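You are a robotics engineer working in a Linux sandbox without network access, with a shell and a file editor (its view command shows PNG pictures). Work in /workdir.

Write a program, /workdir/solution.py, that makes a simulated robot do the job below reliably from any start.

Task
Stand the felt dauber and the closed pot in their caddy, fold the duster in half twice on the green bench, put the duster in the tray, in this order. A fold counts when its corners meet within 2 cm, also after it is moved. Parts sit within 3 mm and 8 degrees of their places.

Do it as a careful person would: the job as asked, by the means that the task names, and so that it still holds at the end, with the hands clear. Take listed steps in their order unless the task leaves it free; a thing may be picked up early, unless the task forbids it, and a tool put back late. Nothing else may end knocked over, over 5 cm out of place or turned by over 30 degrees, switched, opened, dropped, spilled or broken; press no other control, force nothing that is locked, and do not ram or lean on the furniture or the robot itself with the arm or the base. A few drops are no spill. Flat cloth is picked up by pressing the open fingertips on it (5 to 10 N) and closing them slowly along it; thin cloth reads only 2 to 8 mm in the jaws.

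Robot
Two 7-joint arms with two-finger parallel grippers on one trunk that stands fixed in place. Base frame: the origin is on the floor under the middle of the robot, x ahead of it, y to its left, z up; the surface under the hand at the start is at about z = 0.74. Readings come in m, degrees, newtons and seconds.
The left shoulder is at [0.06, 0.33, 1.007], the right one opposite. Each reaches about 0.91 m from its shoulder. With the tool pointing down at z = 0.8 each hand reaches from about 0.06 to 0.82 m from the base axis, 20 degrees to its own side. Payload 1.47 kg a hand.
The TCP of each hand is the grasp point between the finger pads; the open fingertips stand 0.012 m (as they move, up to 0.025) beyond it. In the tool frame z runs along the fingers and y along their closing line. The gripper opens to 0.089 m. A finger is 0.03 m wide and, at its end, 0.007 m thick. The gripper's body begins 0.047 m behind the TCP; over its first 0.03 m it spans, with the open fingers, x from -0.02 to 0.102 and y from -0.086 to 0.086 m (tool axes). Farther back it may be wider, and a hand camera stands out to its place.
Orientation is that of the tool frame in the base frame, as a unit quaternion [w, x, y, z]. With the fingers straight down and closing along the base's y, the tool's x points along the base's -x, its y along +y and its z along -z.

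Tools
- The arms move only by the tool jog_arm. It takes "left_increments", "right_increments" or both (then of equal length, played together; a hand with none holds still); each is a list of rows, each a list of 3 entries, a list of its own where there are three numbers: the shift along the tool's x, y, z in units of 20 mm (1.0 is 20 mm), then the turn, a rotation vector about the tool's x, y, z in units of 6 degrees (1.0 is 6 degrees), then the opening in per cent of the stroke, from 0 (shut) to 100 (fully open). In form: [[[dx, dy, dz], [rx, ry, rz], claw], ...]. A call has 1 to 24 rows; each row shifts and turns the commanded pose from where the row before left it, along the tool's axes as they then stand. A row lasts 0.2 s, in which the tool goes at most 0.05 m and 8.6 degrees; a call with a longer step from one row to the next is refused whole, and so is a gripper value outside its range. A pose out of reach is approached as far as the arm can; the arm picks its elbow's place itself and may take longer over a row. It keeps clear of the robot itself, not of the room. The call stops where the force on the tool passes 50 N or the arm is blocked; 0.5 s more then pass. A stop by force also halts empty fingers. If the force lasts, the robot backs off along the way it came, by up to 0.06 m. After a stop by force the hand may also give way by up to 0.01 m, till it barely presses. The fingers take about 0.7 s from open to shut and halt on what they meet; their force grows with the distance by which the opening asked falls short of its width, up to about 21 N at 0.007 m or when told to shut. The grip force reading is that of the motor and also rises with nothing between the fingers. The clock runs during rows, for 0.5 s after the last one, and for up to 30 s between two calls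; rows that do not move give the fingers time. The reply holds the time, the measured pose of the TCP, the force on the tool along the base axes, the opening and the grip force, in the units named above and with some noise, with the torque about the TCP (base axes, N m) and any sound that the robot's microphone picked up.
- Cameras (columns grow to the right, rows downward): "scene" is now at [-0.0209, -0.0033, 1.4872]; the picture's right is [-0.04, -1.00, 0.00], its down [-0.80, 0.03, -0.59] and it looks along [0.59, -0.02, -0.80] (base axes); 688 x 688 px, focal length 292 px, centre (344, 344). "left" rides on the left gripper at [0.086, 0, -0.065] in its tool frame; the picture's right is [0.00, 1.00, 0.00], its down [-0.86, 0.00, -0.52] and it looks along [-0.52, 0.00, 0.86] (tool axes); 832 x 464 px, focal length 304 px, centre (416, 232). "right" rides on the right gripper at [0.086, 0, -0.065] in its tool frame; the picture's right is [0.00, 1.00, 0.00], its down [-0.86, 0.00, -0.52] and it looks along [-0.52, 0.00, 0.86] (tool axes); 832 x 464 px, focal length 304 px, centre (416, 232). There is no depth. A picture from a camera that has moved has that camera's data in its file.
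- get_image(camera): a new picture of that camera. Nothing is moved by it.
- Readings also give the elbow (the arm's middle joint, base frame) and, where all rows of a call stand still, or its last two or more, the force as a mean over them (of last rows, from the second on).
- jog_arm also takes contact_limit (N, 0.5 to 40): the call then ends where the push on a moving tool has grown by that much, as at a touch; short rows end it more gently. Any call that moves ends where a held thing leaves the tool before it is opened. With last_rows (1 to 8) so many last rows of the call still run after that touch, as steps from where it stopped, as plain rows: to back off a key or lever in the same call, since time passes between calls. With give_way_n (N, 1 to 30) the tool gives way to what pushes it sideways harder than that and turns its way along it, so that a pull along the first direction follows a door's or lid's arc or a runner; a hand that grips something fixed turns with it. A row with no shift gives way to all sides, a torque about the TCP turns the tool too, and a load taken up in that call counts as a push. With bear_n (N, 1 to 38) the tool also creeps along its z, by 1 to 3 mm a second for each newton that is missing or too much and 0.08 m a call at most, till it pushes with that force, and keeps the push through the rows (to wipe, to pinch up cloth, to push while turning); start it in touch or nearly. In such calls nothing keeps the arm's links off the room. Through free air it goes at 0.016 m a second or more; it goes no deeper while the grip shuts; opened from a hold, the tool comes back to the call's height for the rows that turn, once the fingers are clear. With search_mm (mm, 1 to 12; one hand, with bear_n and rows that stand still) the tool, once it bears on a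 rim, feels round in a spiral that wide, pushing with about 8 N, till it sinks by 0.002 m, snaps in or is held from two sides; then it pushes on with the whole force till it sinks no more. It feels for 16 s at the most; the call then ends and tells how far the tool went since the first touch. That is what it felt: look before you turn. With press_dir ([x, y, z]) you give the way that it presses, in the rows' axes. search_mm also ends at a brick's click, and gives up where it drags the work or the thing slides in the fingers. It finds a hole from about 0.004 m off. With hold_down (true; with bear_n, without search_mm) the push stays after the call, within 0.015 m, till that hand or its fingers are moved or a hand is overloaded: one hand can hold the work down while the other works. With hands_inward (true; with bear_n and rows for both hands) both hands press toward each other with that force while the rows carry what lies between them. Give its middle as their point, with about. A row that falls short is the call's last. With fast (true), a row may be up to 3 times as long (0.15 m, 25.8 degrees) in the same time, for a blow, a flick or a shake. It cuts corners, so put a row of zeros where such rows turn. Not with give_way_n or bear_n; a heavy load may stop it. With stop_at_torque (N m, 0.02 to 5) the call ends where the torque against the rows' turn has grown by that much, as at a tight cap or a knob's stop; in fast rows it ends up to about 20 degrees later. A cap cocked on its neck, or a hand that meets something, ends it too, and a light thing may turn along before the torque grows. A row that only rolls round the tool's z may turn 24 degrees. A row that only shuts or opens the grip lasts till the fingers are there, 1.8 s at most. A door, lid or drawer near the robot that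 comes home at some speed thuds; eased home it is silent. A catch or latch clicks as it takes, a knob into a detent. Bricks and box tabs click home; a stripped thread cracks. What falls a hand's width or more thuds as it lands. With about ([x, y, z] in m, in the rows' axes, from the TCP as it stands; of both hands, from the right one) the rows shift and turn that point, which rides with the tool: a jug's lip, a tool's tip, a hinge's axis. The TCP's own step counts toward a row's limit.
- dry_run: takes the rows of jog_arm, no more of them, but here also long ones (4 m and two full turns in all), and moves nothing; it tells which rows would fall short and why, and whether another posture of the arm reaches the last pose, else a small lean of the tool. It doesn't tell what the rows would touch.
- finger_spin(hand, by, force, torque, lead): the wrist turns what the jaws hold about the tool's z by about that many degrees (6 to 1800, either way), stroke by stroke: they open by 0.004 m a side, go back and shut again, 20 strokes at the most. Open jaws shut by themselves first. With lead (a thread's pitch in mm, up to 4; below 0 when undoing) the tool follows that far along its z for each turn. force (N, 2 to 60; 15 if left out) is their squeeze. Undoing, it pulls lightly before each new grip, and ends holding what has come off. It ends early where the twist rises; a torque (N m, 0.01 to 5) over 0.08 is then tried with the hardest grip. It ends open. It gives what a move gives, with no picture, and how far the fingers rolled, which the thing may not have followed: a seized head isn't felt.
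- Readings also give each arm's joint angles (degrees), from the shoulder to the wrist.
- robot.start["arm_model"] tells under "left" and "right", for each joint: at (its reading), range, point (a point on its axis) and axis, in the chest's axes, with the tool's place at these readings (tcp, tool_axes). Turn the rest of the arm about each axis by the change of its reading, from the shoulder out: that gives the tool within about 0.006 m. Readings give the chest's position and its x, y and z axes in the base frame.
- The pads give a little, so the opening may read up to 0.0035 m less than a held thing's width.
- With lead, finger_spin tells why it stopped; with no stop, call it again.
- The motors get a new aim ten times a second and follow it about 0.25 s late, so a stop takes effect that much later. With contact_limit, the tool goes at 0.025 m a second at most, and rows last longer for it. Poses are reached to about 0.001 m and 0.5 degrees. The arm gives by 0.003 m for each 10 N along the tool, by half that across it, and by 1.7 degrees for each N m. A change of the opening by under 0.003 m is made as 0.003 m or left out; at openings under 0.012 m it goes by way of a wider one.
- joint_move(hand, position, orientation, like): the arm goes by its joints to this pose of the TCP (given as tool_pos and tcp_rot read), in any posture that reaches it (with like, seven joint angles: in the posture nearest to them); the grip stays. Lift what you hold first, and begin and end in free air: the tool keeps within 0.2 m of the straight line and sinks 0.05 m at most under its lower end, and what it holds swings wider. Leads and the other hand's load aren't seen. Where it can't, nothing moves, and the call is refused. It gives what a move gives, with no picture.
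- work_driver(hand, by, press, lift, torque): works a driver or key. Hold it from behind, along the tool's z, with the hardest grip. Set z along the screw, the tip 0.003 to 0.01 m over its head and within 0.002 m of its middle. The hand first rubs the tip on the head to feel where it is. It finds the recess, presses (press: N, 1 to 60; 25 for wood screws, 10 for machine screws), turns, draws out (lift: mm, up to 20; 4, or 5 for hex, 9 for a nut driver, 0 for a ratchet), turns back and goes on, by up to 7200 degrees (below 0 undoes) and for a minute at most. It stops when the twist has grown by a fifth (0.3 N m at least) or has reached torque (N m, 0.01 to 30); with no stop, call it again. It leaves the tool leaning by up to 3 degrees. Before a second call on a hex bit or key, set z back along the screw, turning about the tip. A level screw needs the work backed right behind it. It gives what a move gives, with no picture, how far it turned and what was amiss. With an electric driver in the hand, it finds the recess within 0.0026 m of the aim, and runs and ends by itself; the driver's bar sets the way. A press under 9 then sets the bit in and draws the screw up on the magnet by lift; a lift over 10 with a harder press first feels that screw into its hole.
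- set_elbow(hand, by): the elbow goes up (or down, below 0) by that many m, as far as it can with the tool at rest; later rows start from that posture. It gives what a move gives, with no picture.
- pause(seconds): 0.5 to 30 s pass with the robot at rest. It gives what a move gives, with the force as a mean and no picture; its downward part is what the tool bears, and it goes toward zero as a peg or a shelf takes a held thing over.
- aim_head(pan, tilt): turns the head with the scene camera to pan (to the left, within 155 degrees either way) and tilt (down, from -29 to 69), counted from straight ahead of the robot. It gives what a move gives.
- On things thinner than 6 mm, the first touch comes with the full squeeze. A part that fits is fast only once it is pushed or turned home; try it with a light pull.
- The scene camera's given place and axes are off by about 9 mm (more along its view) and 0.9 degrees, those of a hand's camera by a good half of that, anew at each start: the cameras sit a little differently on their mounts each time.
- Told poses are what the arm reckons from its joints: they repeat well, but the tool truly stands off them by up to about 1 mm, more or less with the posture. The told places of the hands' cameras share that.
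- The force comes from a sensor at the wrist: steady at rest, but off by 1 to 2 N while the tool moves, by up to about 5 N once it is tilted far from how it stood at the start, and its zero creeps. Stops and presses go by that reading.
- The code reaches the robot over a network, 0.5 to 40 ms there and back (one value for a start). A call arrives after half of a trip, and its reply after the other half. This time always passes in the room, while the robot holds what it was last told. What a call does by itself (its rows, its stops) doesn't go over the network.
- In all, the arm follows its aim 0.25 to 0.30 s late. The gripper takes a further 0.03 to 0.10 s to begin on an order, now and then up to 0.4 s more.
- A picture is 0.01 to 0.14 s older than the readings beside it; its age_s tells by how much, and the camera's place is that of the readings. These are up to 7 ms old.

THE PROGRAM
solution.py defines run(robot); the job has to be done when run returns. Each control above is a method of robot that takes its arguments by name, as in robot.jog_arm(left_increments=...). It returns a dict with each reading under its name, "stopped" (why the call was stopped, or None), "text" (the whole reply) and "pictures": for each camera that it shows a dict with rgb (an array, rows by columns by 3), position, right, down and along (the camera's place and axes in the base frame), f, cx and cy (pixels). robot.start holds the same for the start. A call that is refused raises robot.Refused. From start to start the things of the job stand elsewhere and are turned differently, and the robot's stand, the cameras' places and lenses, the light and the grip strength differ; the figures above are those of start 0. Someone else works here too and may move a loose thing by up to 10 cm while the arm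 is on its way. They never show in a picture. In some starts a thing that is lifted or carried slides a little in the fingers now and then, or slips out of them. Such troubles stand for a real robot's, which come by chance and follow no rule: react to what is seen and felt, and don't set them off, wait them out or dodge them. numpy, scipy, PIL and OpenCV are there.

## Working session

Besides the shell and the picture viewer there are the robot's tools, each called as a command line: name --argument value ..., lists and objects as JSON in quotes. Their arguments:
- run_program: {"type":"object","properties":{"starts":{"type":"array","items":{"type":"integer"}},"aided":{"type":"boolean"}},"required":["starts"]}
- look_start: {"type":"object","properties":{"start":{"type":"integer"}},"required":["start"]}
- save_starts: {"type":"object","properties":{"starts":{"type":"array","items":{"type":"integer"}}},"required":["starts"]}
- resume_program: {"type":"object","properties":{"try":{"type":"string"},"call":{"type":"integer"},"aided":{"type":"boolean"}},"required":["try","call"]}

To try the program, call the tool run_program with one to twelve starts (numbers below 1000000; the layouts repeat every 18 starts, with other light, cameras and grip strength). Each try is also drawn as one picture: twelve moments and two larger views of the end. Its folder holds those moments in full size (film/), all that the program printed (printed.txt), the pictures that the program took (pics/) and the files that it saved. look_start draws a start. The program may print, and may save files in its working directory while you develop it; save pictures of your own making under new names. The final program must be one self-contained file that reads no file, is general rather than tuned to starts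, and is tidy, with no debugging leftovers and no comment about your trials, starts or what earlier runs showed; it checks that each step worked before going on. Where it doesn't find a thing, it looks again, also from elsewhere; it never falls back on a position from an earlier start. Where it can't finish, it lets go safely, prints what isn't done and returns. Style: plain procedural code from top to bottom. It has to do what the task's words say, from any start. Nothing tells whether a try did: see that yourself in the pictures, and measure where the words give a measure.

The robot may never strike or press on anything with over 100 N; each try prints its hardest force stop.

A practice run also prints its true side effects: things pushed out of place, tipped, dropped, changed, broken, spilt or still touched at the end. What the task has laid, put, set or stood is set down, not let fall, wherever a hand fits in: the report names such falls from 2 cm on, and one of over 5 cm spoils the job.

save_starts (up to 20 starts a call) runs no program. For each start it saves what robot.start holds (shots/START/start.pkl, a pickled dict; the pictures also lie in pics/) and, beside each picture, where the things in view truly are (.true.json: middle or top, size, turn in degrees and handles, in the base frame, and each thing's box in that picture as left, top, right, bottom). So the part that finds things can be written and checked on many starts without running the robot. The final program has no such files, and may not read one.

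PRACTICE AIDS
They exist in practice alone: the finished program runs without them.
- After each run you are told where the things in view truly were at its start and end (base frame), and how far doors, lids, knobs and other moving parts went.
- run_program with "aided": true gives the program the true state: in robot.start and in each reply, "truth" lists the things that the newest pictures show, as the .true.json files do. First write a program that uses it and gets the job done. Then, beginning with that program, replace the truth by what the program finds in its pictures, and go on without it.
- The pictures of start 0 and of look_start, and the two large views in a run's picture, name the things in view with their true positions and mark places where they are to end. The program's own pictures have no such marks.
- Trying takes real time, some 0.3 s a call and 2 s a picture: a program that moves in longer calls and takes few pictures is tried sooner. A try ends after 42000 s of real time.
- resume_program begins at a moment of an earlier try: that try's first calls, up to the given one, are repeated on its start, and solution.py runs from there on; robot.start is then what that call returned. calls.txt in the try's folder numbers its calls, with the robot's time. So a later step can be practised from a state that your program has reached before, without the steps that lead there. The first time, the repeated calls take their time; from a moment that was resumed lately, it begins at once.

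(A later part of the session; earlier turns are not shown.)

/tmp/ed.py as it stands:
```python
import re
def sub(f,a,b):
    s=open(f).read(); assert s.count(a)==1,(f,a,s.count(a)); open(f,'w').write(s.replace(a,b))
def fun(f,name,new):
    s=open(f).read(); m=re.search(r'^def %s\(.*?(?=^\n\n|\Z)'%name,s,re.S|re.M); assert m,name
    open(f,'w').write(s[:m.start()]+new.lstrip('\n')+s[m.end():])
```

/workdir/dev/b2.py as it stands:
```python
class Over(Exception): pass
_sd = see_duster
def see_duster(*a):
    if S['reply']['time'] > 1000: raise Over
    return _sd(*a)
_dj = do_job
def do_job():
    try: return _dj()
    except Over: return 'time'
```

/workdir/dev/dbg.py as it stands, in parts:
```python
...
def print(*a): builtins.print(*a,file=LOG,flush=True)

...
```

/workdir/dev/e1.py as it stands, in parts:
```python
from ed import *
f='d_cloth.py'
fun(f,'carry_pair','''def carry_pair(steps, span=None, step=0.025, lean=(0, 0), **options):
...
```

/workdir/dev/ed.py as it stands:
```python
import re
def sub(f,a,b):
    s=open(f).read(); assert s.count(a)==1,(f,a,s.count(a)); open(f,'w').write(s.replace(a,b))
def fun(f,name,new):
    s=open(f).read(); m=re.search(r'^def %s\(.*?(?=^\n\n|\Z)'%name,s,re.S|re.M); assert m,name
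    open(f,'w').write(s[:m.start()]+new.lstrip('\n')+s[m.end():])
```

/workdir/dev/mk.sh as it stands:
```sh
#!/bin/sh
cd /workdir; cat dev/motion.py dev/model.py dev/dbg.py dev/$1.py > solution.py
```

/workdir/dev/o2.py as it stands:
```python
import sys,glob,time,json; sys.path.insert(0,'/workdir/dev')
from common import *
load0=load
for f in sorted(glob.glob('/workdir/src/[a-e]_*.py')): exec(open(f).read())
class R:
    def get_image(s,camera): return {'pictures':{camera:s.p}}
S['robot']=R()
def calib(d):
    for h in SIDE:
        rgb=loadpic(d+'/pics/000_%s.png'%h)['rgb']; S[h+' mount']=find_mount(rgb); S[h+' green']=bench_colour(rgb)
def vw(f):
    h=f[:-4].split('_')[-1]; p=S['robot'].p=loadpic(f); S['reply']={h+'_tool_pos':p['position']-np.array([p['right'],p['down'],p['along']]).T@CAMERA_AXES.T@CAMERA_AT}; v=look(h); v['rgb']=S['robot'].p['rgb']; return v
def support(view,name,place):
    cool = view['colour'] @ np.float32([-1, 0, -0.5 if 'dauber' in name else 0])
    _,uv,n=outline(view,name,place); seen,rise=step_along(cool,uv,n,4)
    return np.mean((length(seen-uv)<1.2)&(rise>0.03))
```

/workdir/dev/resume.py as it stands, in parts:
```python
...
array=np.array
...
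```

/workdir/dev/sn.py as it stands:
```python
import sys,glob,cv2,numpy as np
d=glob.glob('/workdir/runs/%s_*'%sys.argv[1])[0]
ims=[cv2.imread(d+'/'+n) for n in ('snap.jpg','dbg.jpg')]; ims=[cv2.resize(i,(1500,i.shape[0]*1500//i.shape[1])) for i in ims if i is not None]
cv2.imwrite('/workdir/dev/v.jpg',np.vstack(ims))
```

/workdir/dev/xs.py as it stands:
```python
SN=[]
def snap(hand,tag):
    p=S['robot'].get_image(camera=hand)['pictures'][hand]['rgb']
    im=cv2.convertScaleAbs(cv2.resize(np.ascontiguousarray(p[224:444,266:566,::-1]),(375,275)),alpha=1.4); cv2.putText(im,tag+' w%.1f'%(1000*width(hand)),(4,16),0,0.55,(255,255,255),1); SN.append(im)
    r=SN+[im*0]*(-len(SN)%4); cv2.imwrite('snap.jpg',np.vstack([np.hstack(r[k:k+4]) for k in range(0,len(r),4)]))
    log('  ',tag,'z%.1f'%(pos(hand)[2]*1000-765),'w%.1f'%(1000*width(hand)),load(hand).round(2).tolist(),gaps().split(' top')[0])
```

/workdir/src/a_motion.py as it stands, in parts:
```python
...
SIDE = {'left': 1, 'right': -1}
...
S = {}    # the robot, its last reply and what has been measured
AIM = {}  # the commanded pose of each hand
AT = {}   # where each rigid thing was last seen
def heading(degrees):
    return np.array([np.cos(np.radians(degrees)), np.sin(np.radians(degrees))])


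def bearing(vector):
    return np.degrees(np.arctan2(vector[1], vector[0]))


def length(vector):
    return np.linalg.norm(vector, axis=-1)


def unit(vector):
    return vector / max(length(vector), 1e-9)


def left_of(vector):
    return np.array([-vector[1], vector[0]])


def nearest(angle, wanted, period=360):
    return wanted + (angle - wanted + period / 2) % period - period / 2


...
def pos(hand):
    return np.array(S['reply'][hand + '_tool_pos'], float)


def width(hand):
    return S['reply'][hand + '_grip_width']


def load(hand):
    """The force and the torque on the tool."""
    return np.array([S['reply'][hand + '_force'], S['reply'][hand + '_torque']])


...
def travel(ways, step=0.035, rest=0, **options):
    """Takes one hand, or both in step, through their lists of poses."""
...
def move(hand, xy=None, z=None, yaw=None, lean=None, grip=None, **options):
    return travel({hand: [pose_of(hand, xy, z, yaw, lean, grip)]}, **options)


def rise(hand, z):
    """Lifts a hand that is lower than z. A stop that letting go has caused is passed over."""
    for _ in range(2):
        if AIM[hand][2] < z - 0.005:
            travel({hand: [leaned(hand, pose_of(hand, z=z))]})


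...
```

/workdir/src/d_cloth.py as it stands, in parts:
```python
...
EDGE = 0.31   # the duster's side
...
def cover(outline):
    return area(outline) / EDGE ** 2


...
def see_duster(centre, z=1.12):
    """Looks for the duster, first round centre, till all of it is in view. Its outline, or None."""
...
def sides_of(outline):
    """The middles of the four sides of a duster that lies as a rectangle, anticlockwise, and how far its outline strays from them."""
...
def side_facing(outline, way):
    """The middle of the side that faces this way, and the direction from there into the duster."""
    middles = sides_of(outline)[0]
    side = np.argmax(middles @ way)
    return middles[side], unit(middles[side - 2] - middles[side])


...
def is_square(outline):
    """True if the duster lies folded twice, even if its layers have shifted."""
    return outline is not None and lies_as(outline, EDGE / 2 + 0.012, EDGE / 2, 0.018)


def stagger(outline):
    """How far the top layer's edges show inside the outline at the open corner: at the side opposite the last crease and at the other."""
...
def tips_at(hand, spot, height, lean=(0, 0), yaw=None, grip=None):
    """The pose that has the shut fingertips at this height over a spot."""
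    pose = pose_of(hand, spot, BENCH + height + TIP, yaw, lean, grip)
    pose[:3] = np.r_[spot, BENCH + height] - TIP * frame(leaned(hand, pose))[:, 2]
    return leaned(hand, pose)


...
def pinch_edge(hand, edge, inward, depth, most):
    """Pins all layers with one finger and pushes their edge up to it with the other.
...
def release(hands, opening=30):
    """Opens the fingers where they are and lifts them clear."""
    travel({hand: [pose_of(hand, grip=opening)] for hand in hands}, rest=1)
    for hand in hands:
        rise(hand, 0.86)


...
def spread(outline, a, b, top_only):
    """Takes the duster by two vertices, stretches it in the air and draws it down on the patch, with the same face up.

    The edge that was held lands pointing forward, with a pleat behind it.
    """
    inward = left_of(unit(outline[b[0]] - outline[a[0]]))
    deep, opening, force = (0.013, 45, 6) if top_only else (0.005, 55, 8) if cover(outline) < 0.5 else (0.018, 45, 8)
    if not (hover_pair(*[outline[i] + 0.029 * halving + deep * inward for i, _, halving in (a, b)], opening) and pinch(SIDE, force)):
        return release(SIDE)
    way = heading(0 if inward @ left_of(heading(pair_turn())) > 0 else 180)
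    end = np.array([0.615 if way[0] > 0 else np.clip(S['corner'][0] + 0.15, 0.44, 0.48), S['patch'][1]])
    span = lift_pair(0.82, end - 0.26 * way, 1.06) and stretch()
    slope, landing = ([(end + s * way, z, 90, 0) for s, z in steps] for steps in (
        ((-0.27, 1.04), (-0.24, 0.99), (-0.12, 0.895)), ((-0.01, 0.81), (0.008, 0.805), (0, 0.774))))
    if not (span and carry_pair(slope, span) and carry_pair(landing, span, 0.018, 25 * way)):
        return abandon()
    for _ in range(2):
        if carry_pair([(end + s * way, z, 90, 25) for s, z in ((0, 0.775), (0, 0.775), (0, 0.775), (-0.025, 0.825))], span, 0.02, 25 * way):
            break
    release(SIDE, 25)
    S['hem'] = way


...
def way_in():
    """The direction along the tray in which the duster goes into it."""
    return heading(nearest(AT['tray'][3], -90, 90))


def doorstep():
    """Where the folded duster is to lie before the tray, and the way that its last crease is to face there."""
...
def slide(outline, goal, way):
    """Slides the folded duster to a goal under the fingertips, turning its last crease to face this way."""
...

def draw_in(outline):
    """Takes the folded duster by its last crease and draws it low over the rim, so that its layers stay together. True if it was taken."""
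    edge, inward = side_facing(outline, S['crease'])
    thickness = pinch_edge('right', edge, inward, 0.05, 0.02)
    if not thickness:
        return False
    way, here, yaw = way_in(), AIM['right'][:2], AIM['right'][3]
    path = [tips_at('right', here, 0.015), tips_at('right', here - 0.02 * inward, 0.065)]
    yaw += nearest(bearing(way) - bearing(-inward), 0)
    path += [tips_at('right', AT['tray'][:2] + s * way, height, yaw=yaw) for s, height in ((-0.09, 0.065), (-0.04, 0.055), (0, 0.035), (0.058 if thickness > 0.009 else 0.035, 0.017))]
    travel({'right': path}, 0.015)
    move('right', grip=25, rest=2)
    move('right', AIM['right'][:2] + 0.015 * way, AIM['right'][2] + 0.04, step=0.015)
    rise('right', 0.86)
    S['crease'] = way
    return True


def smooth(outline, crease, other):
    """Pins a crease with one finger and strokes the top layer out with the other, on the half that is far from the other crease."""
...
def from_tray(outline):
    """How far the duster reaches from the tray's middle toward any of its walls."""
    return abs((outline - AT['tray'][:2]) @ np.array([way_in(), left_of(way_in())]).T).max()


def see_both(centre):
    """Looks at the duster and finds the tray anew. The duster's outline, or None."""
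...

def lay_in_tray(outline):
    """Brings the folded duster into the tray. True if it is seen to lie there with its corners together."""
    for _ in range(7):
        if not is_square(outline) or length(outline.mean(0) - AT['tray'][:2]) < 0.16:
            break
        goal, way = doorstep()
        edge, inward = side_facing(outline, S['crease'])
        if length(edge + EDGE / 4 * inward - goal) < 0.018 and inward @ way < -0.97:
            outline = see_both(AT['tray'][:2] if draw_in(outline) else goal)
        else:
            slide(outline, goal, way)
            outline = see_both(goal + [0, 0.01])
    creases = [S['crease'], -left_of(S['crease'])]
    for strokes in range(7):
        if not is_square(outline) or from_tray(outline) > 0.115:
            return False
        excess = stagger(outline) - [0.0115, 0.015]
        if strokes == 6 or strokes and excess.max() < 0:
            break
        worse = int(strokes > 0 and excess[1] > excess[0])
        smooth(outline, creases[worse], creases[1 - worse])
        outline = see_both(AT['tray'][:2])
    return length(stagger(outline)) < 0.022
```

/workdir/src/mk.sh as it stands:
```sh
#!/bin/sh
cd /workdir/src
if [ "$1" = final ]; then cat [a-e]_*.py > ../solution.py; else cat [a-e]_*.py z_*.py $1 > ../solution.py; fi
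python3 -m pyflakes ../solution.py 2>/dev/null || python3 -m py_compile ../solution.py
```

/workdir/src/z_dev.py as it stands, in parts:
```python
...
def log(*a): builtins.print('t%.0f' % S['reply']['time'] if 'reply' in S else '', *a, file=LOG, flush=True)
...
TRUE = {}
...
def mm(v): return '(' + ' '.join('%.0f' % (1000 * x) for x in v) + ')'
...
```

resume_program --try "073_start69" --call 247 --aided true

```text
start 69: the program ran to its end; ended at 473 s after 35 calls; force stops 0; side effects: none; picture: runs/084_start69/film.png
truly, at the start (base frame, m): caddy middle [0.438, -0.146, 0.748], turned -92.0 degrees; turned pot middle [0.386, 0.039, 0.759], turned -133.0 degrees; turned lid middle [0.35, -0.149, 0.756], turned -88.0 degrees; felt dauber middle [0.357, -0.258, 0.767], turned -164.0 degrees; duster middle [0.46, 0.248, 0.757], its own corners [[0.49, 0.302, 0.741], [0.559, 0.223, 0.763], [0.369, 0.167, 0.741], [0.426, 0.317, 0.741]], 28% lying open; green bench top [0.64, -0.27, 0.74], turned 180.0 degrees; tray top [0.633, -0.104, 0.745], turned -96.0 degrees; maple pillar middle [0.412, -0.323, 0.822], turned -90.0 degrees; maple pillar middle [0.412, -0.371, 0.822], turned -90.0 degrees; red candle middle [0.358, -0.323, 0.78], turned -90.0 degrees; maple pillar middle [0.412, -0.419, 0.822], turned -90.0 degrees; red candle middle [0.358, -0.371, 0.78], turned -90.0 degrees; pillar rack middle [0.385, -0.395, 0.752], turned -90.0 degrees; red candle middle [0.358, -0.419, 0.78], turned -90.0 degrees; maple pillar middle [0.412, -0.467, 0.822], turned -90.0 degrees; tray middle [0.633, -0.104, 0.755], turned -96.0 degrees
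truly, at the end (base frame, m): caddy middle [0.438, -0.145, 0.748], turned -92.0 degrees; turned pot middle [0.44, -0.116, 0.763], turned -136.0 degrees; turned lid middle [0.439, -0.116, 0.79], turned -88.0 degrees; felt dauber middle [0.437, -0.187, 0.771], turned -165.0 degrees; duster middle [0.672, -0.062, 0.754], its own corners [[0.741, -0.024, 0.77], [0.712, -0.006, 0.78], [0.727, -0.028, 0.782], [0.727, -0.031, 0.791]], 20% lying open; green bench top [0.64, -0.27, 0.74], turned 180.0 degrees; tray top [0.633, -0.104, 0.745], turned -96.0 degrees; tray middle [0.633, -0.104, 0.755], turned -96.0 degrees; red tape gun middle [0.504, 0.5, 0.769], turned 0.0 degrees; postal carton back bottom flap middle [0.391, 0.7, 0.751], turned to 0.0 degrees (shut 90.0, open 0.0); postal carton back wall middle [0.48, 0.7, 0.751], turned to 178.0 degrees (shut 90.0, open 0.0); maple pillar middle [0.412, -0.323, 0.822], turned -90.0 degrees; postal carton back top flap middle [0.569, 0.7, 0.751], turned to 0.0 degrees (shut 90.0, open 0.0); vane wheel middle [0.578, -0.38, 0.763], turned -90.0 degrees; maple pillar middle [0.412, -0.371, 0.822], turned -90.0 degrees; red candle middle [0.358, -0.323, 0.78], turned -90.0 degrees
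truly, parts that move: postal carton back bottom flap turns from 90 (shut) to 0 (open) degrees: 0 at the start, 0 to 0 on the way, 0 at the end; postal carton back wall turns from 90 (shut) to 0 (open) degrees: 178 at the start, 178 to 178 on the way, 178 at the end; postal carton back top flap turns from 90 (shut) to 0 (open) degrees: 0 at the start, 0 to 0 on the way, 0 at the end; postal carton front bottom flap turns from 90 (shut) to 0 (open) degrees: 0 at the start, 0 to 0 on the way, 0 at the end; postal carton left bottom flap turns from 90 (shut) to 0 (open) degrees: 0 at the start, 0 to 0 on the way, 0 at the end
```

```bash
cd /workdir; python3 dev/sn.py 084; grep "behind\|T A\|lean\|STOP" runs/084*/log.txt | grep -v "\[\[" | cut -c1-110
```

```text
t430 T A0.31 166x187 s17 st15,12 gap 61 top 36 (711 -71 10)(698 -12 6)(701 -31 9)(697 -28 9)
t430    start behind (60 3 21 19) aside (26 45 40 44) z (10 6 9 9) F [-0.1  0.  -0.2]
t439    touch behind (59 2 21 19) aside (27 45 40 44) z (9 6 9 9) F [-0.1  0.2  1. ]
t442    half behind (33 2 6 1) aside (27 56 46 52) z (9 6 27 32) F [ 0.3 -0.2  2.6]
t444    end behind (6 2 13 14) aside (29 68 53 58) z (18 23 40 49) F [-0.1 -0.9  3.7]
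t446    off behind (2 2 14 16) aside (31 68 54 59) z (19 23 41 49) F [ 0.   0.3 -0.2]
t451 T A0.26 146x167 s87 
t461    touch behind (2 2 14 16) aside (30 68 55 59) z (20 23 40 49) F [-0.1 -0.1  0.6]
t464    half behind (1 2 16 22) aside (5 49 30 33) z (27 30 42 50) F [-1.1  0.   3. ]
t465    end behind (5 -7 14 18) aside (1 31 15 13) z (31 39 41 50) F [-2.5 -0.6  3.6]
t467    off behind (10 -5 15 18) aside (1 32 15 14) z (30 40 42 51) F [0.1 0.1 0.2]
t473 T A0.21 129x154 s54 
```

View /workdir/dev/v.jpg

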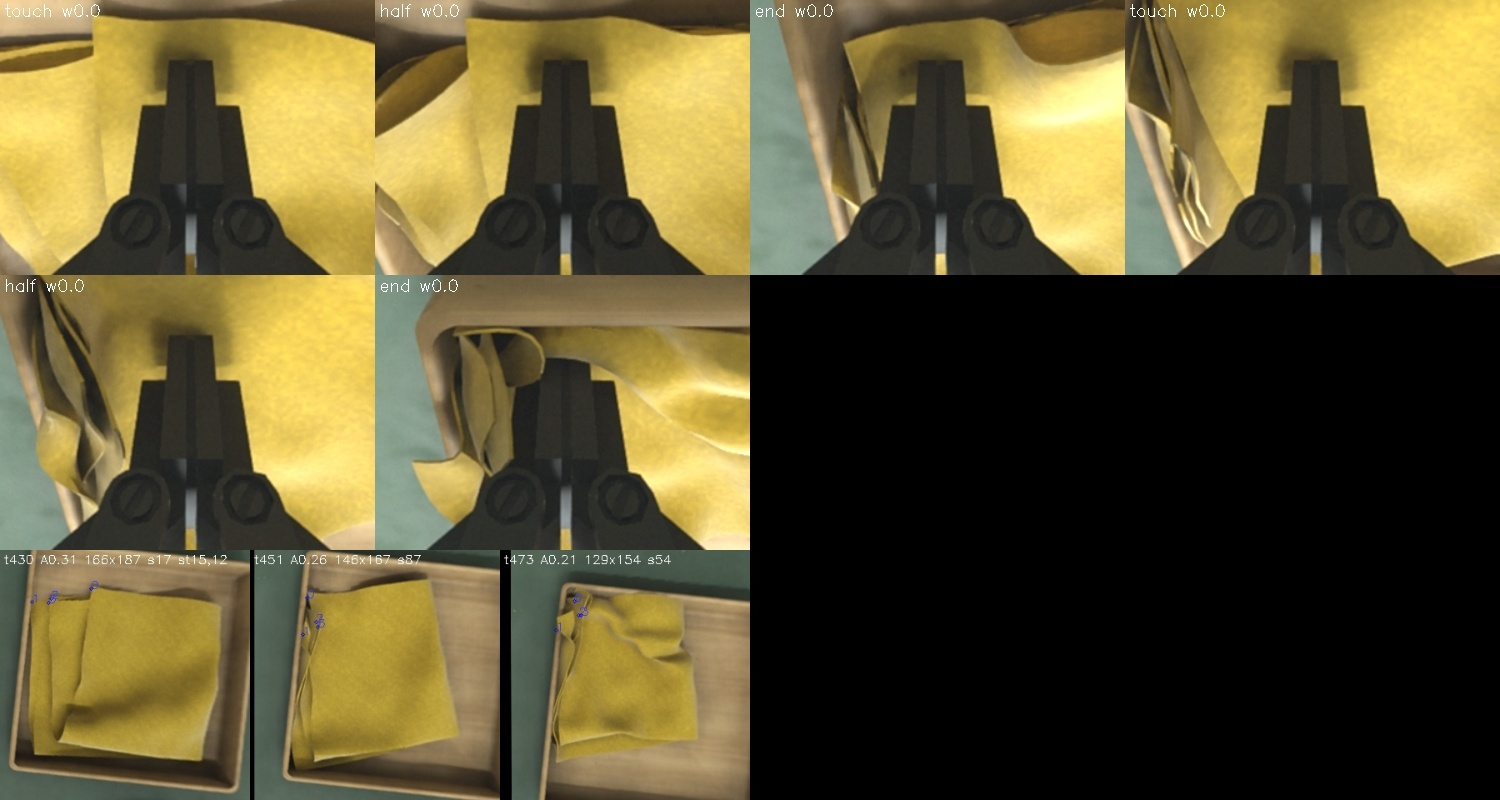

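```bash
cd /workdir/dev; cat xs.py > x22.py; cat >> x22.py <<'E'
def offs(tag, way):
    C=np.array(TRUE['duster']['own_corners']); s=(C[:,:2]-pos('right')[:2])
    log('  ',tag,'behind',mm(-s@way),'aside',mm(s@left_of(way)),'z',mm(C[:,2]-0.74),'w%.1f'%(width('right')*1000))
def put_in(outline, depth=0.05):
    (a, ia), (b, ib) = (side_facing(outline, w) for w in (S['crease'], -left_of(S['crease'])))
    inward = unit(ia + ib); middle = sides_of(outline)[0].mean(0)
    corner = middle + inward * ((outline - middle) @ inward).min()
    pinch_edge('right', corner, inward, depth, 0.03); offs('pinched', -inward); snap('right','pinched')
    here, yaw = AIM['right'][:2], AIM['right'][3]
    travel({'right':[tips_at('right', here, 0.015), tips_at('right', here + 0.01 * inward, 0.065)]},0.015); offs('lifted', -inward); snap('right','lifted')
    travel({'right':[tips_at('right', here + 0.06 * inward, 0.15), tips_at('right', here + 0.08 * inward, 0.27)]},0.02, rest=3); offs('hung', -inward); snap('right','hung')
    way = heading(nearest(AT['tray'][3] + 45, bearing(-inward), 90))
    yaw += nearest(bearing(way) - bearing(-inward), 0)
    for s,height in ((-0.1, 0.27), (-0.09, 0.2), (-0.05, 0.15), (0.02, 0.08), (0.07, 0.022)):
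        travel({'right': [tips_at('right', AT['tray'][:2] + s * way, height, yaw=yaw)]}, 0.015, rest=3*(height>0.25)); offs('at %.2f'%s, way)
    snap('right','landed')
    move('right', grip=30, rest=2); offs('open', way); snap('right','open')
    rise('right', 0.86); offs('off', way)
    S['crease'] = heading(bearing(way) + 45)
def experiment():
    o=see_duster(doorstep()[0],0.97)
    put_in(o); o=see_both(AT['tray'][:2])
E
python3 resume.py 073_start69 7 x22.py
```

```text
['228 393.1 s get_image\n']
```

resume_program --try "073_start69" --call 228 --aided true

```text
start 69: the program ran to its end; ended at 440 s after 32 calls; force stops 0; side effects: none; picture: runs/085_start69/film.png
truly, at the start (base frame, m): caddy middle [0.438, -0.146, 0.748], turned -92.0 degrees; turned pot middle [0.386, 0.039, 0.759], turned -133.0 degrees; turned lid middle [0.35, -0.149, 0.756], turned -88.0 degrees; felt dauber middle [0.357, -0.258, 0.767], turned -164.0 degrees; duster middle [0.46, 0.248, 0.757], its own corners [[0.49, 0.302, 0.741], [0.559, 0.223, 0.763], [0.369, 0.167, 0.741], [0.426, 0.317, 0.741]], 28% lying open; green bench top [0.64, -0.27, 0.74], turned 180.0 degrees; tray top [0.633, -0.104, 0.745], turned -96.0 degrees; maple pillar middle [0.412, -0.323, 0.822], turned -90.0 degrees; maple pillar middle [0.412, -0.371, 0.822], turned -90.0 degrees; red candle middle [0.358, -0.323, 0.78], turned -90.0 degrees; maple pillar middle [0.412, -0.419, 0.822], turned -90.0 degrees; red candle middle [0.358, -0.371, 0.78], turned -90.0 degrees; pillar rack middle [0.385, -0.395, 0.752], turned -90.0 degrees; red candle middle [0.358, -0.419, 0.78], turned -90.0 degrees; maple pillar middle [0.412, -0.467, 0.822], turned -90.0 degrees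; tray middle [0.633, -0.104, 0.755], turned -96.0 degrees
truly, at the end (base frame, m): caddy middle [0.438, -0.145, 0.748], turned -92.0 degrees; turned pot middle [0.44, -0.116, 0.763], turned -136.0 degrees; turned lid middle [0.439, -0.116, 0.79], turned -88.0 degrees; felt dauber middle [0.437, -0.187, 0.771], turned -165.0 degrees; duster middle [0.633, -0.121, 0.757], its own corners [[0.682, -0.055, 0.746], [0.659, -0.173, 0.746], [0.711, -0.118, 0.746], [0.697, -0.082, 0.746]], 22% lying open; green bench top [0.64, -0.27, 0.74], turned 180.0 degrees; tray top [0.633, -0.104, 0.745], turned -96.0 degrees; tray middle [0.633, -0.104, 0.755], turned -96.0 degrees; red tape gun middle [0.504, 0.5, 0.769], turned 0.0 degrees; postal carton back bottom flap middle [0.391, 0.7, 0.751], turned to 0.0 degrees (shut 90.0, open 0.0); postal carton back wall middle [0.48, 0.7, 0.751], turned to 178.0 degrees (shut 90.0, open 0.0); maple pillar middle [0.412, -0.323, 0.822], turned -90.0 degrees; postal carton back top flap middle [0.569, 0.7, 0.751], turned to 0.0 degrees (shut 90.0, open 0.0); vane wheel middle [0.578, -0.38, 0.763], turned -90.0 degrees; maple pillar middle [0.412, -0.371, 0.822], turned -90.0 degrees; red candle middle [0.358, -0.323, 0.78], turned -90.0 degrees
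truly, parts that move: postal carton back bottom flap turns from 90 (shut) to 0 (open) degrees: 0 at the start, 0 to 0 on the way, 0 at the end; postal carton back wall turns from 90 (shut) to 0 (open) degrees: 178 at the start, 178 to 178 on the way, 178 at the end; postal carton back top flap turns from 90 (shut) to 0 (open) degrees: 0 at the start, 0 to 0 on the way, 0 at the end; postal carton front bottom flap turns from 90 (shut) to 0 (open) degrees: 0 at the start, 0 to 0 on the way, 0 at the end; postal carton left bottom flap turns from 90 (shut) to 0 (open) degrees: 0 at the start, 0 to 0 on the way, 0 at the end
```

```bash
cd /workdir; python3 dev/sn.py 085; grep "behind\|T A\|lean\|STOP" runs/085*/log.txt | grep -v "\[\[" | cut -c1-110
```

```text
t395 T A0.26 158x158 s5 st1,2 gap 12 top 14 (742 186 11)(738 191 1)(741 188 6)(738 193 7)
t416    pinched behind (160 161 161 163) aside (1 -5 -2 -7) z (10 1 5 6) w4.8
t418    lifted behind (151 153 153 153) aside (-1 -6 -2 -8) z (10 1 6 7) w4.4
t421    hung behind (11 -18 -8 6) aside (10 66 57 22) z (97 73 73 83) w2.8
t425    at -0.10 behind (-1 -23 -14 -9) aside (16 78 65 25) z (97 79 75 84) w2.8
t426    at -0.09 behind (-7 -41 -27 -18) aside (11 77 61 19) z (26 13 6 14) w2.8
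t428    at -0.05 behind (18 -49 4 13) aside (9 83 61 27) z (8 6 6 6) w2.8
t430    at 0.02 behind (91 17 74 83) aside (8 80 58 27) z (6 6 6 6) w2.8
t432    at 0.07 behind (135 48 121 133) aside (-7 69 59 22) z (8 6 6 6) w2.8
t433    open behind (139 48 123 134) aside (-8 69 59 22) z (6 6 6 6) w26.9
t434    off behind (140 48 123 135) aside (-7 70 60 23) z (6 6 6 6) w26.9
t440 T A0.24 141x162 s66 
```

View /workdir/dev/v.jpg

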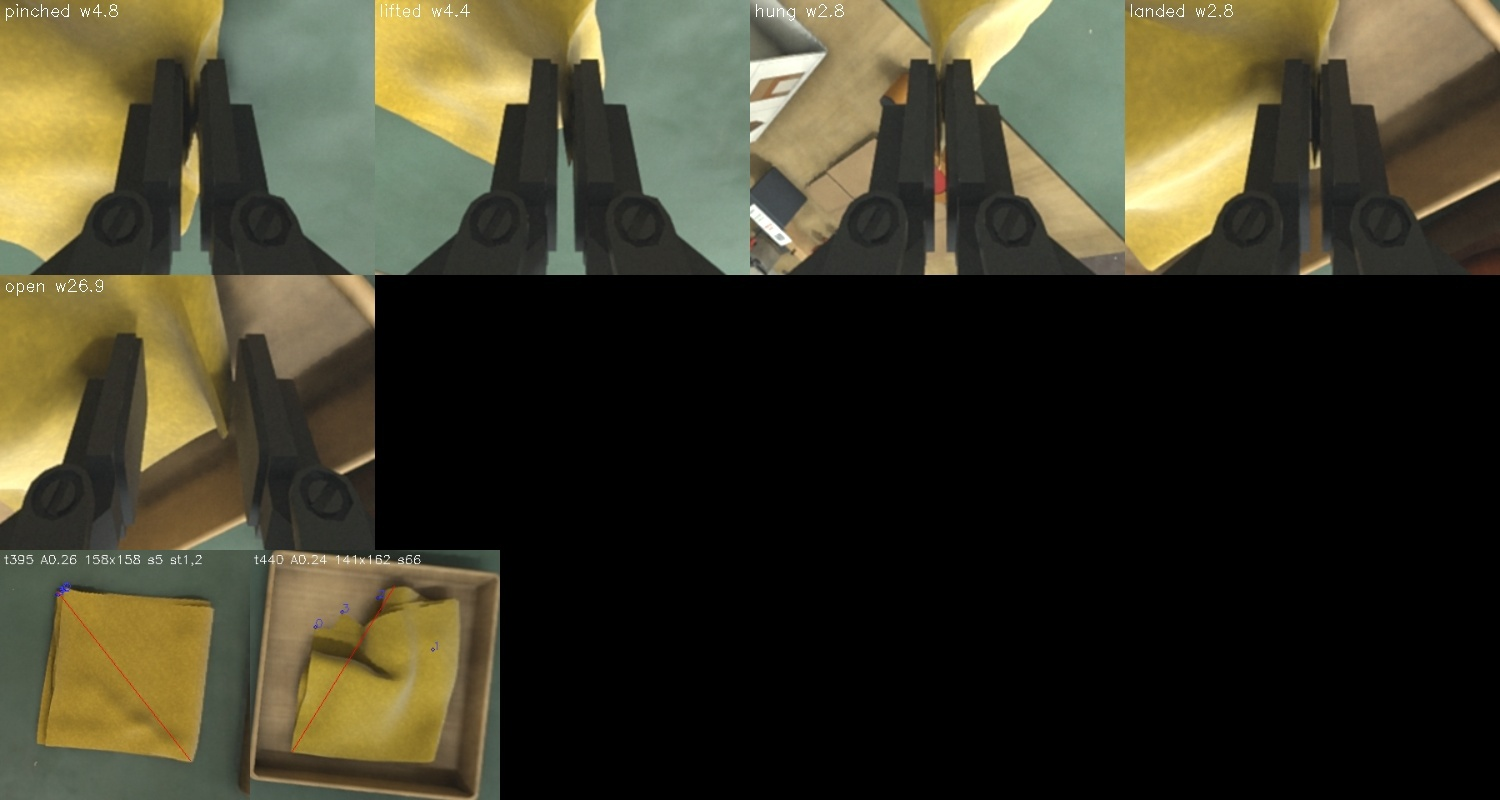

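```bash
cd /workdir; python3 - <<'E'
import json,glob,numpy as np,cv2
T=[]
for s in range(18):
    th={}
    for f in glob.glob('shots/%d/pics/*.true.json'%s)+glob.glob('shots/%d/*.true.json'%s):
        j=json.load(open(f)); j=j.get('things',j) if isinstance(j,dict) else j
        for t in j: th[(t['name'],tuple(np.round((t.get('centre') or t.get('top') or [0,0])[:2],2)))]=t
    im=np.full((300,300,3),255,np.uint8); px=lambda p:(int((0.55-p[1])*300),int((1.1-p[0])*300))
    for (n,_),t in th.items():
        c=np.array((t.get('centre') or t.get('top') or [0,0])[:2]); sz=t.get('size')
        if sz is None: continue
        a=np.radians(t.get('turn',t.get('yaw',0)) or 0); R=np.array([[np.cos(a),-np.sin(a)],[np.sin(a),np.cos(a)]])
        col={'tray':(0,0,255),'caddy':(255,0,0),'green bench':(0,160,0),'duster':(0,200,220)}.get(n,(150,150,150))
        if n in('turned pot','turned lid','felt dauber'): continue
        cv2.polylines(im,[np.array([px(c+R@(np.array(k)*sz[:2])/2) for k in((1,1),(1,-1),(-1,-1),(-1,1))])],True,col,1)
    cv2.putText(im,str(s),(4,294),0,0.6,(0,0,0),1); cv2.circle(im,px((0.06,-0.33)),3,(0,0,0)); cv2.circle(im,px((0.06,-0.33)),215,(200,200,255)); cv2.rectangle(im,(0,0),(299,299),(0,0,0)); T.append(im)
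print([t for (n,_),t in th.items() if n=='tray'][0])
cv2.imwrite('dev/v.jpg',np.vstack([np.hstack(T[i:i+6]) for i in range(0,18,6)]))
E
```

```text
{'name': 'tray', 'centre': [0.646, -0.225, 0.755], 'size': [0.21, 0.21, 0.03], 'yaw': -66.0, 'tilt': 0, 'foot_top_z': [0.74, 0.77], 'box': [161, 205, 348, 330]}
```

View /workdir/dev/v.jpg

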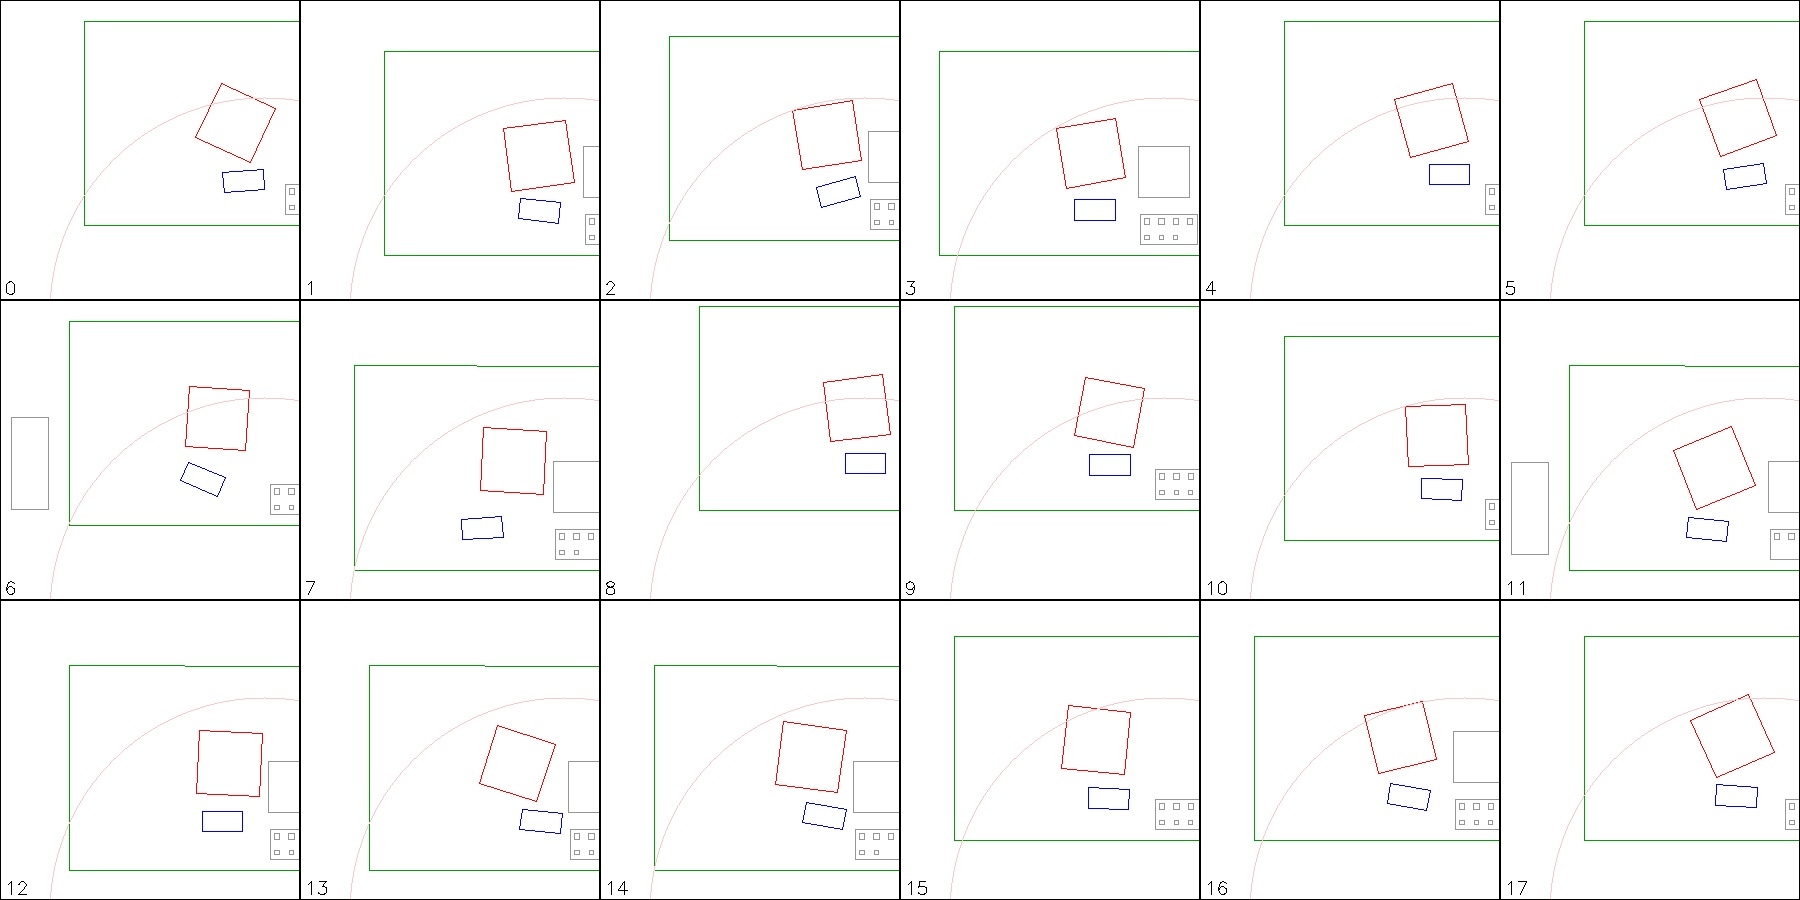

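```bash
cd /workdir/dev; python3 - <<'E'
s=open('x22.py').read()
i=s.index("    travel({'right':[tips_at('right', here + 0.06"); j=s.index("    snap('right','landed')")
s=s[:i]+'''    way = heading(nearest(AT['tray'][3] + 45, bearing(-inward), 90))
    yaw += nearest(bearing(way) - bearing(-inward), 0)
    end = AT['tray'][:2] + 0.066 * way
    for s,height in ((-0.16, 0.06), (-0.12, 0.06), (-0.08, 0.055), (-0.04, 0.045), (0, 0.022)):
        travel({'right': [tips_at('right', end + s * way_in(), height, yaw=yaw)]}, 0.015); offs('at %.2f'%s, way)
        if s==-0.08: snap('right','mid')
'''+s[j:]
s=s.replace("tips_at('right', here + 0.01 * inward, 0.065)","tips_at('right', here + 0.01 * inward, 0.06)").replace("S['crease'] = heading(bearing(way) + 45)","S['crease'] = way_in()")
open('x23.py','w').write(s)
E
python3 resume.py 073_start69 7 x23.py
```

```text
['228 393.1 s get_image\n']
```

resume_program --try "073_start69" --call 228 --aided true

```text
start 69: the program ran to its end; ended at 433 s after 31 calls; force stops 0; side effects: none; picture: runs/086_start69/film.png
truly, at the start (base frame, m): caddy middle [0.438, -0.146, 0.748], turned -92.0 degrees; turned pot middle [0.386, 0.039, 0.759], turned -133.0 degrees; turned lid middle [0.35, -0.149, 0.756], turned -88.0 degrees; felt dauber middle [0.357, -0.258, 0.767], turned -164.0 degrees; duster middle [0.46, 0.248, 0.757], its own corners [[0.49, 0.302, 0.741], [0.559, 0.223, 0.763], [0.369, 0.167, 0.741], [0.426, 0.317, 0.741]], 28% lying open; green bench top [0.64, -0.27, 0.74], turned 180.0 degrees; tray top [0.633, -0.104, 0.745], turned -96.0 degrees; maple pillar middle [0.412, -0.323, 0.822], turned -90.0 degrees; maple pillar middle [0.412, -0.371, 0.822], turned -90.0 degrees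; red candle middle [0.358, -0.323, 0.78], turned -90.0 degrees; maple pillar middle [0.412, -0.419, 0.822], turned -90.0 degrees; red candle middle [0.358, -0.371, 0.78], turned -90.0 degrees; pillar rack middle [0.385, -0.395, 0.752], turned -90.0 degrees; red candle middle [0.358, -0.419, 0.78], turned -90.0 degrees; maple pillar middle [0.412, -0.467, 0.822], turned -90.0 degrees; tray middle [0.633, -0.104, 0.755], turned -96.0 degrees
truly, at the end (base frame, m): caddy middle [0.438, -0.145, 0.748], turned -92.0 degrees; turned pot middle [0.44, -0.116, 0.763], turned -136.0 degrees; turned lid middle [0.439, -0.116, 0.79], turned -88.0 degrees; felt dauber middle [0.437, -0.187, 0.771], turned -165.0 degrees; duster middle [0.617, -0.091, 0.749], its own corners [[0.677, -0.018, 0.761], [0.673, -0.009, 0.764], [0.675, -0.011, 0.762], [0.671, -0.009, 0.764]], 25% lying open; green bench top [0.64, -0.27, 0.74], turned 180.0 degrees; tray top [0.633, -0.104, 0.745], turned -96.0 degrees; tray middle [0.633, -0.104, 0.755], turned -96.0 degrees; red tape gun middle [0.504, 0.5, 0.769], turned 0.0 degrees; postal carton back bottom flap middle [0.391, 0.7, 0.751], turned to 0.0 degrees (shut 90.0, open 0.0); postal carton back wall middle [0.48, 0.7, 0.751], turned to 178.0 degrees (shut 90.0, open 0.0); maple pillar middle [0.412, -0.323, 0.822], turned -90.0 degrees; postal carton back top flap middle [0.569, 0.7, 0.751], turned to 0.0 degrees (shut 90.0, open 0.0); vane wheel middle [0.578, -0.38, 0.763], turned -90.0 degrees; maple pillar middle [0.412, -0.371, 0.822], turned -90.0 degrees; red candle middle [0.358, -0.323, 0.78], turned -90.0 degrees
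truly, parts that move: postal carton back bottom flap turns from 90 (shut) to 0 (open) degrees: 0 at the start, 0 to 0 on the way, 0 at the end; postal carton back wall turns from 90 (shut) to 0 (open) degrees: 178 at the start, 178 to 178 on the way, 178 at the end; postal carton back top flap turns from 90 (shut) to 0 (open) degrees: 0 at the start, 0 to 0 on the way, 0 at the end; postal carton front bottom flap turns from 90 (shut) to 0 (open) degrees: 0 at the start, 0 to 0 on the way, 0 at the end; postal carton left bottom flap turns from 90 (shut) to 0 (open) degrees: 0 at the start, 0 to 0 on the way, 0 at the end
```

```bash
cd /workdir; python3 dev/sn.py 086; grep "behind\|T A\|lean\|STOP" runs/086*/log.txt | grep -v "\[\[" | cut -c1-110
```

```text
t395 T A0.26 158x158 s5 st1,2 gap 12 top 14 (742 186 11)(738 191 1)(741 188 6)(738 193 7)
t416    pinched behind (157 159 159 160) aside (2 -3 0 -5) z (10 1 5 6) w2.8
t418    lifted behind (148 151 151 151) aside (0 -4 -0 -6) z (10 1 5 7) w2.8
t420    at -0.16 behind (142 143 145 145) aside (-37 -41 -38 -44) z (10 1 6 7) w2.8
t421    at -0.12 behind (143 145 146 143) aside (-52 -61 -58 -61) z (10 1 6 7) w2.8
t422    at -0.08 behind (147 150 150 148) aside (-31 -39 -36 -41) z (5 1 1 2) w2.8
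t423    at -0.04 behind (128 128 128 125) aside (-21 -28 -23 -27) z (47 53 49 52) w2.8
t424    at 0.00 behind (154 158 158 156) aside (-38 -48 -45 -48) z (21 24 22 23) w2.8
t426    open behind (156 158 158 157) aside (-39 -48 -45 -49) z (21 24 22 24) w26.9
t427    off behind (155 157 158 156) aside (-38 -48 -45 -49) z (21 24 22 24) w26.9
t433 T A0.27 163x164 s10 st18,2 gap 11 top 38 (677 -18 21)(673 -9 24)(675 -11 22)(671 -9 24)
```

View /workdir/dev/v.jpg

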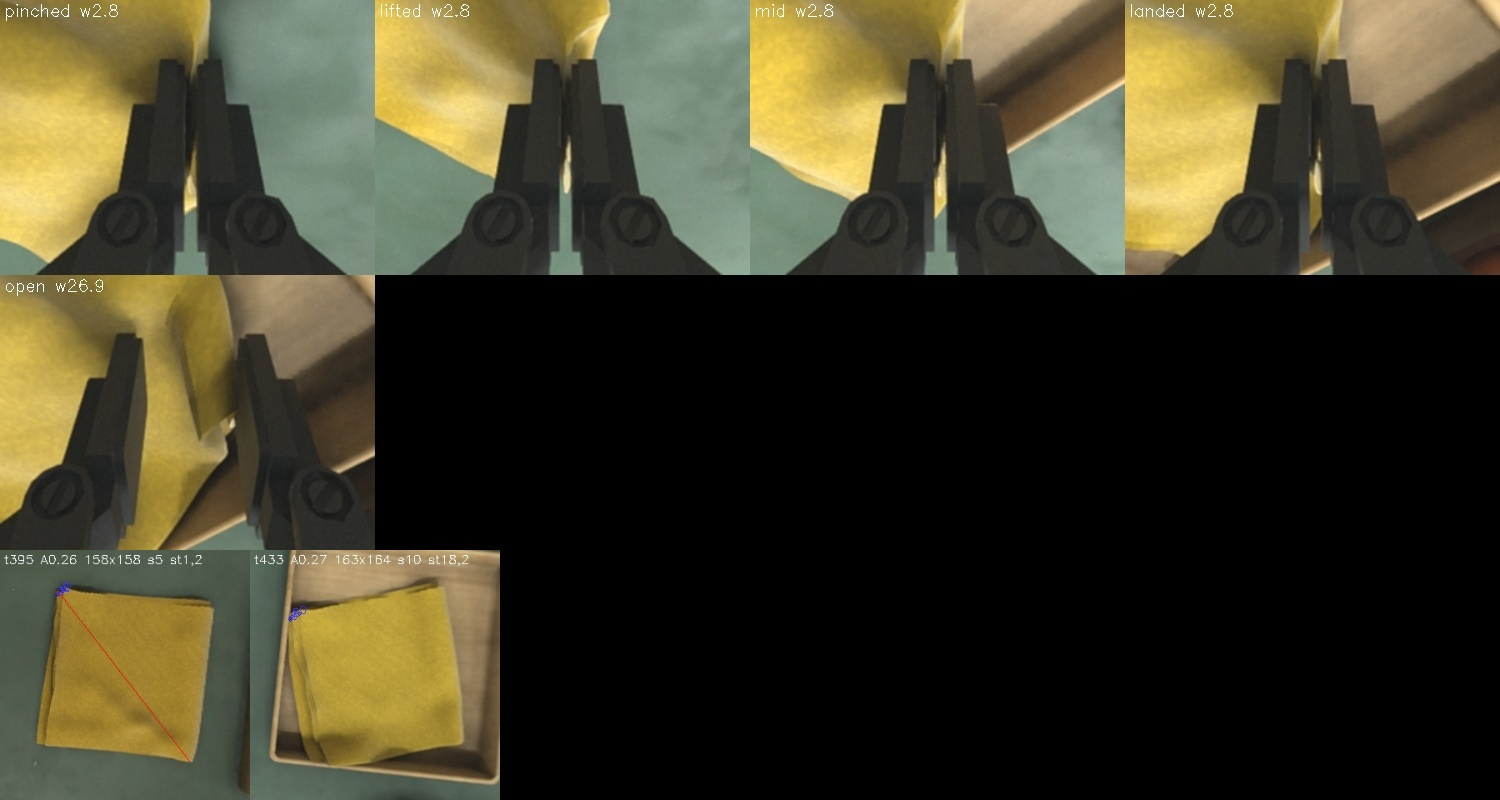

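```bash
cd /workdir/src; cat > ../dev/e2.py <<'E'
from ed import *
f='d_cloth.py'
fun(f,'draw_in','''def draw_in(outline):
    """Takes the folded duster by its closed corner, where all layers hang together, and draws it low over the rim."""
    inward = unit(side_facing(outline, S['crease'])[1] + side_facing(outline, -left_of(S['crease']))[1])
    middle = sides_of(outline)[0].mean(0)
    if not pinch_edge('right', middle + inward * ((outline - middle) @ inward).min(), inward, 0.05, 0.02):
        return
    diagonal, lag = bearing(way_in()) - 45, 17
    start, end = AIM['right'][:2], AT['tray'][:2] + 0.058 * heading(diagonal)
    yaw, turn = AIM['right'][3], nearest(diagonal - bearing(-inward), 0) - lag
    path = [tips_at('right', start, 0.02), tips_at('right', start, 0.06)]
    for part in np.linspace(0, 1, 9)[1:]:
        height = np.interp((1 - part) * length(end - start), [0, 0.04, 0.1], [0.022, 0.045, 0.06])
        path.append(tips_at('right', start + part * (end - start), height, yaw=yaw + turn * min(2 * part, 1)))
    travel({'right': path}, 0.015)
    release(['right'])
    S['crease'] = way_in()
''')
fun(f,'lay_in_tray','''def lay_in_tray(outline):
    """Brings the folded duster into the tray. True if it is seen to lie there with its corners together."""
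    for _ in range(10):
        if outline is None or not 0.2 < cover(outline) < 0.33:
            return False
        goal, way = doorstep()
        edge, inward = side_facing(outline, S['crease'])
        middle = edge + EDGE / 4 * inward
        if from_tray(outline) < 0.1:
            break
        if length(middle - AT['tray'][:2]) < 0.045:
            slide(outline, AT['tray'][:2], way_in())
        elif length(middle - AT['tray'][:2]) < 0.16 or length(middle - goal) < 0.018 and inward @ way < -0.97:
            draw_in(outline)
        else:
            slide(outline, goal, way)
        outline = see_both(AIM[min(SIDE, key=lambda hand: AIM[hand][2])][:2])
    creases = [S['crease'], -left_of(S['crease'])]
    for strokes in range(4):
        if not is_square(outline) or from_tray(outline) > 0.115:
            return False
        if strokes == 3 or length(stagger(outline)) < 0.016:
            break
        worse = np.argmax(stagger(outline))
        smooth(outline, creases[worse], creases[1 - worse])
        outline = see_both(AT['tray'][:2])
    return length(stagger(outline)) < 0.022
''')
sub(f,'''            slide(outline, AT['tray'][:2], way_in())
        elif length(middle - AT['tray'][:2]) < 0.16 or length(middle - goal) < 0.018 and inward @ way < -0.97:
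            draw_in(outline)
        else:
            slide(outline, goal, way)
        outline = see_both(AIM[min(SIDE, key=lambda hand: AIM[hand][2])][:2])
''','''            slide(outline, AT['tray'][:2], way_in())
            outline = see_both(AT['tray'][:2])
        elif length(middle - AT['tray'][:2]) < 0.16 or length(middle - goal) < 0.018 and inward @ way < -0.97:
            draw_in(outline)
            outline = see_both(AT['tray'][:2])
        else:
            slide(outline, goal, way)
            outline = see_both(goal + [0, 0.01])
''')
sub(f,"else (0.018, 45, 8)","else (0.026, 45, 8)")
sub(f,"((-0.01, 0.81), (0.008, 0.805), (0, 0.774))","((-0.01, 0.815), (0.008, 0.81), (0, 0.774))")
E
PYTHONPATH=../dev python3 ../dev/e2.py; sh mk.sh ../dev/b2.py
```

```text
(no output)
```

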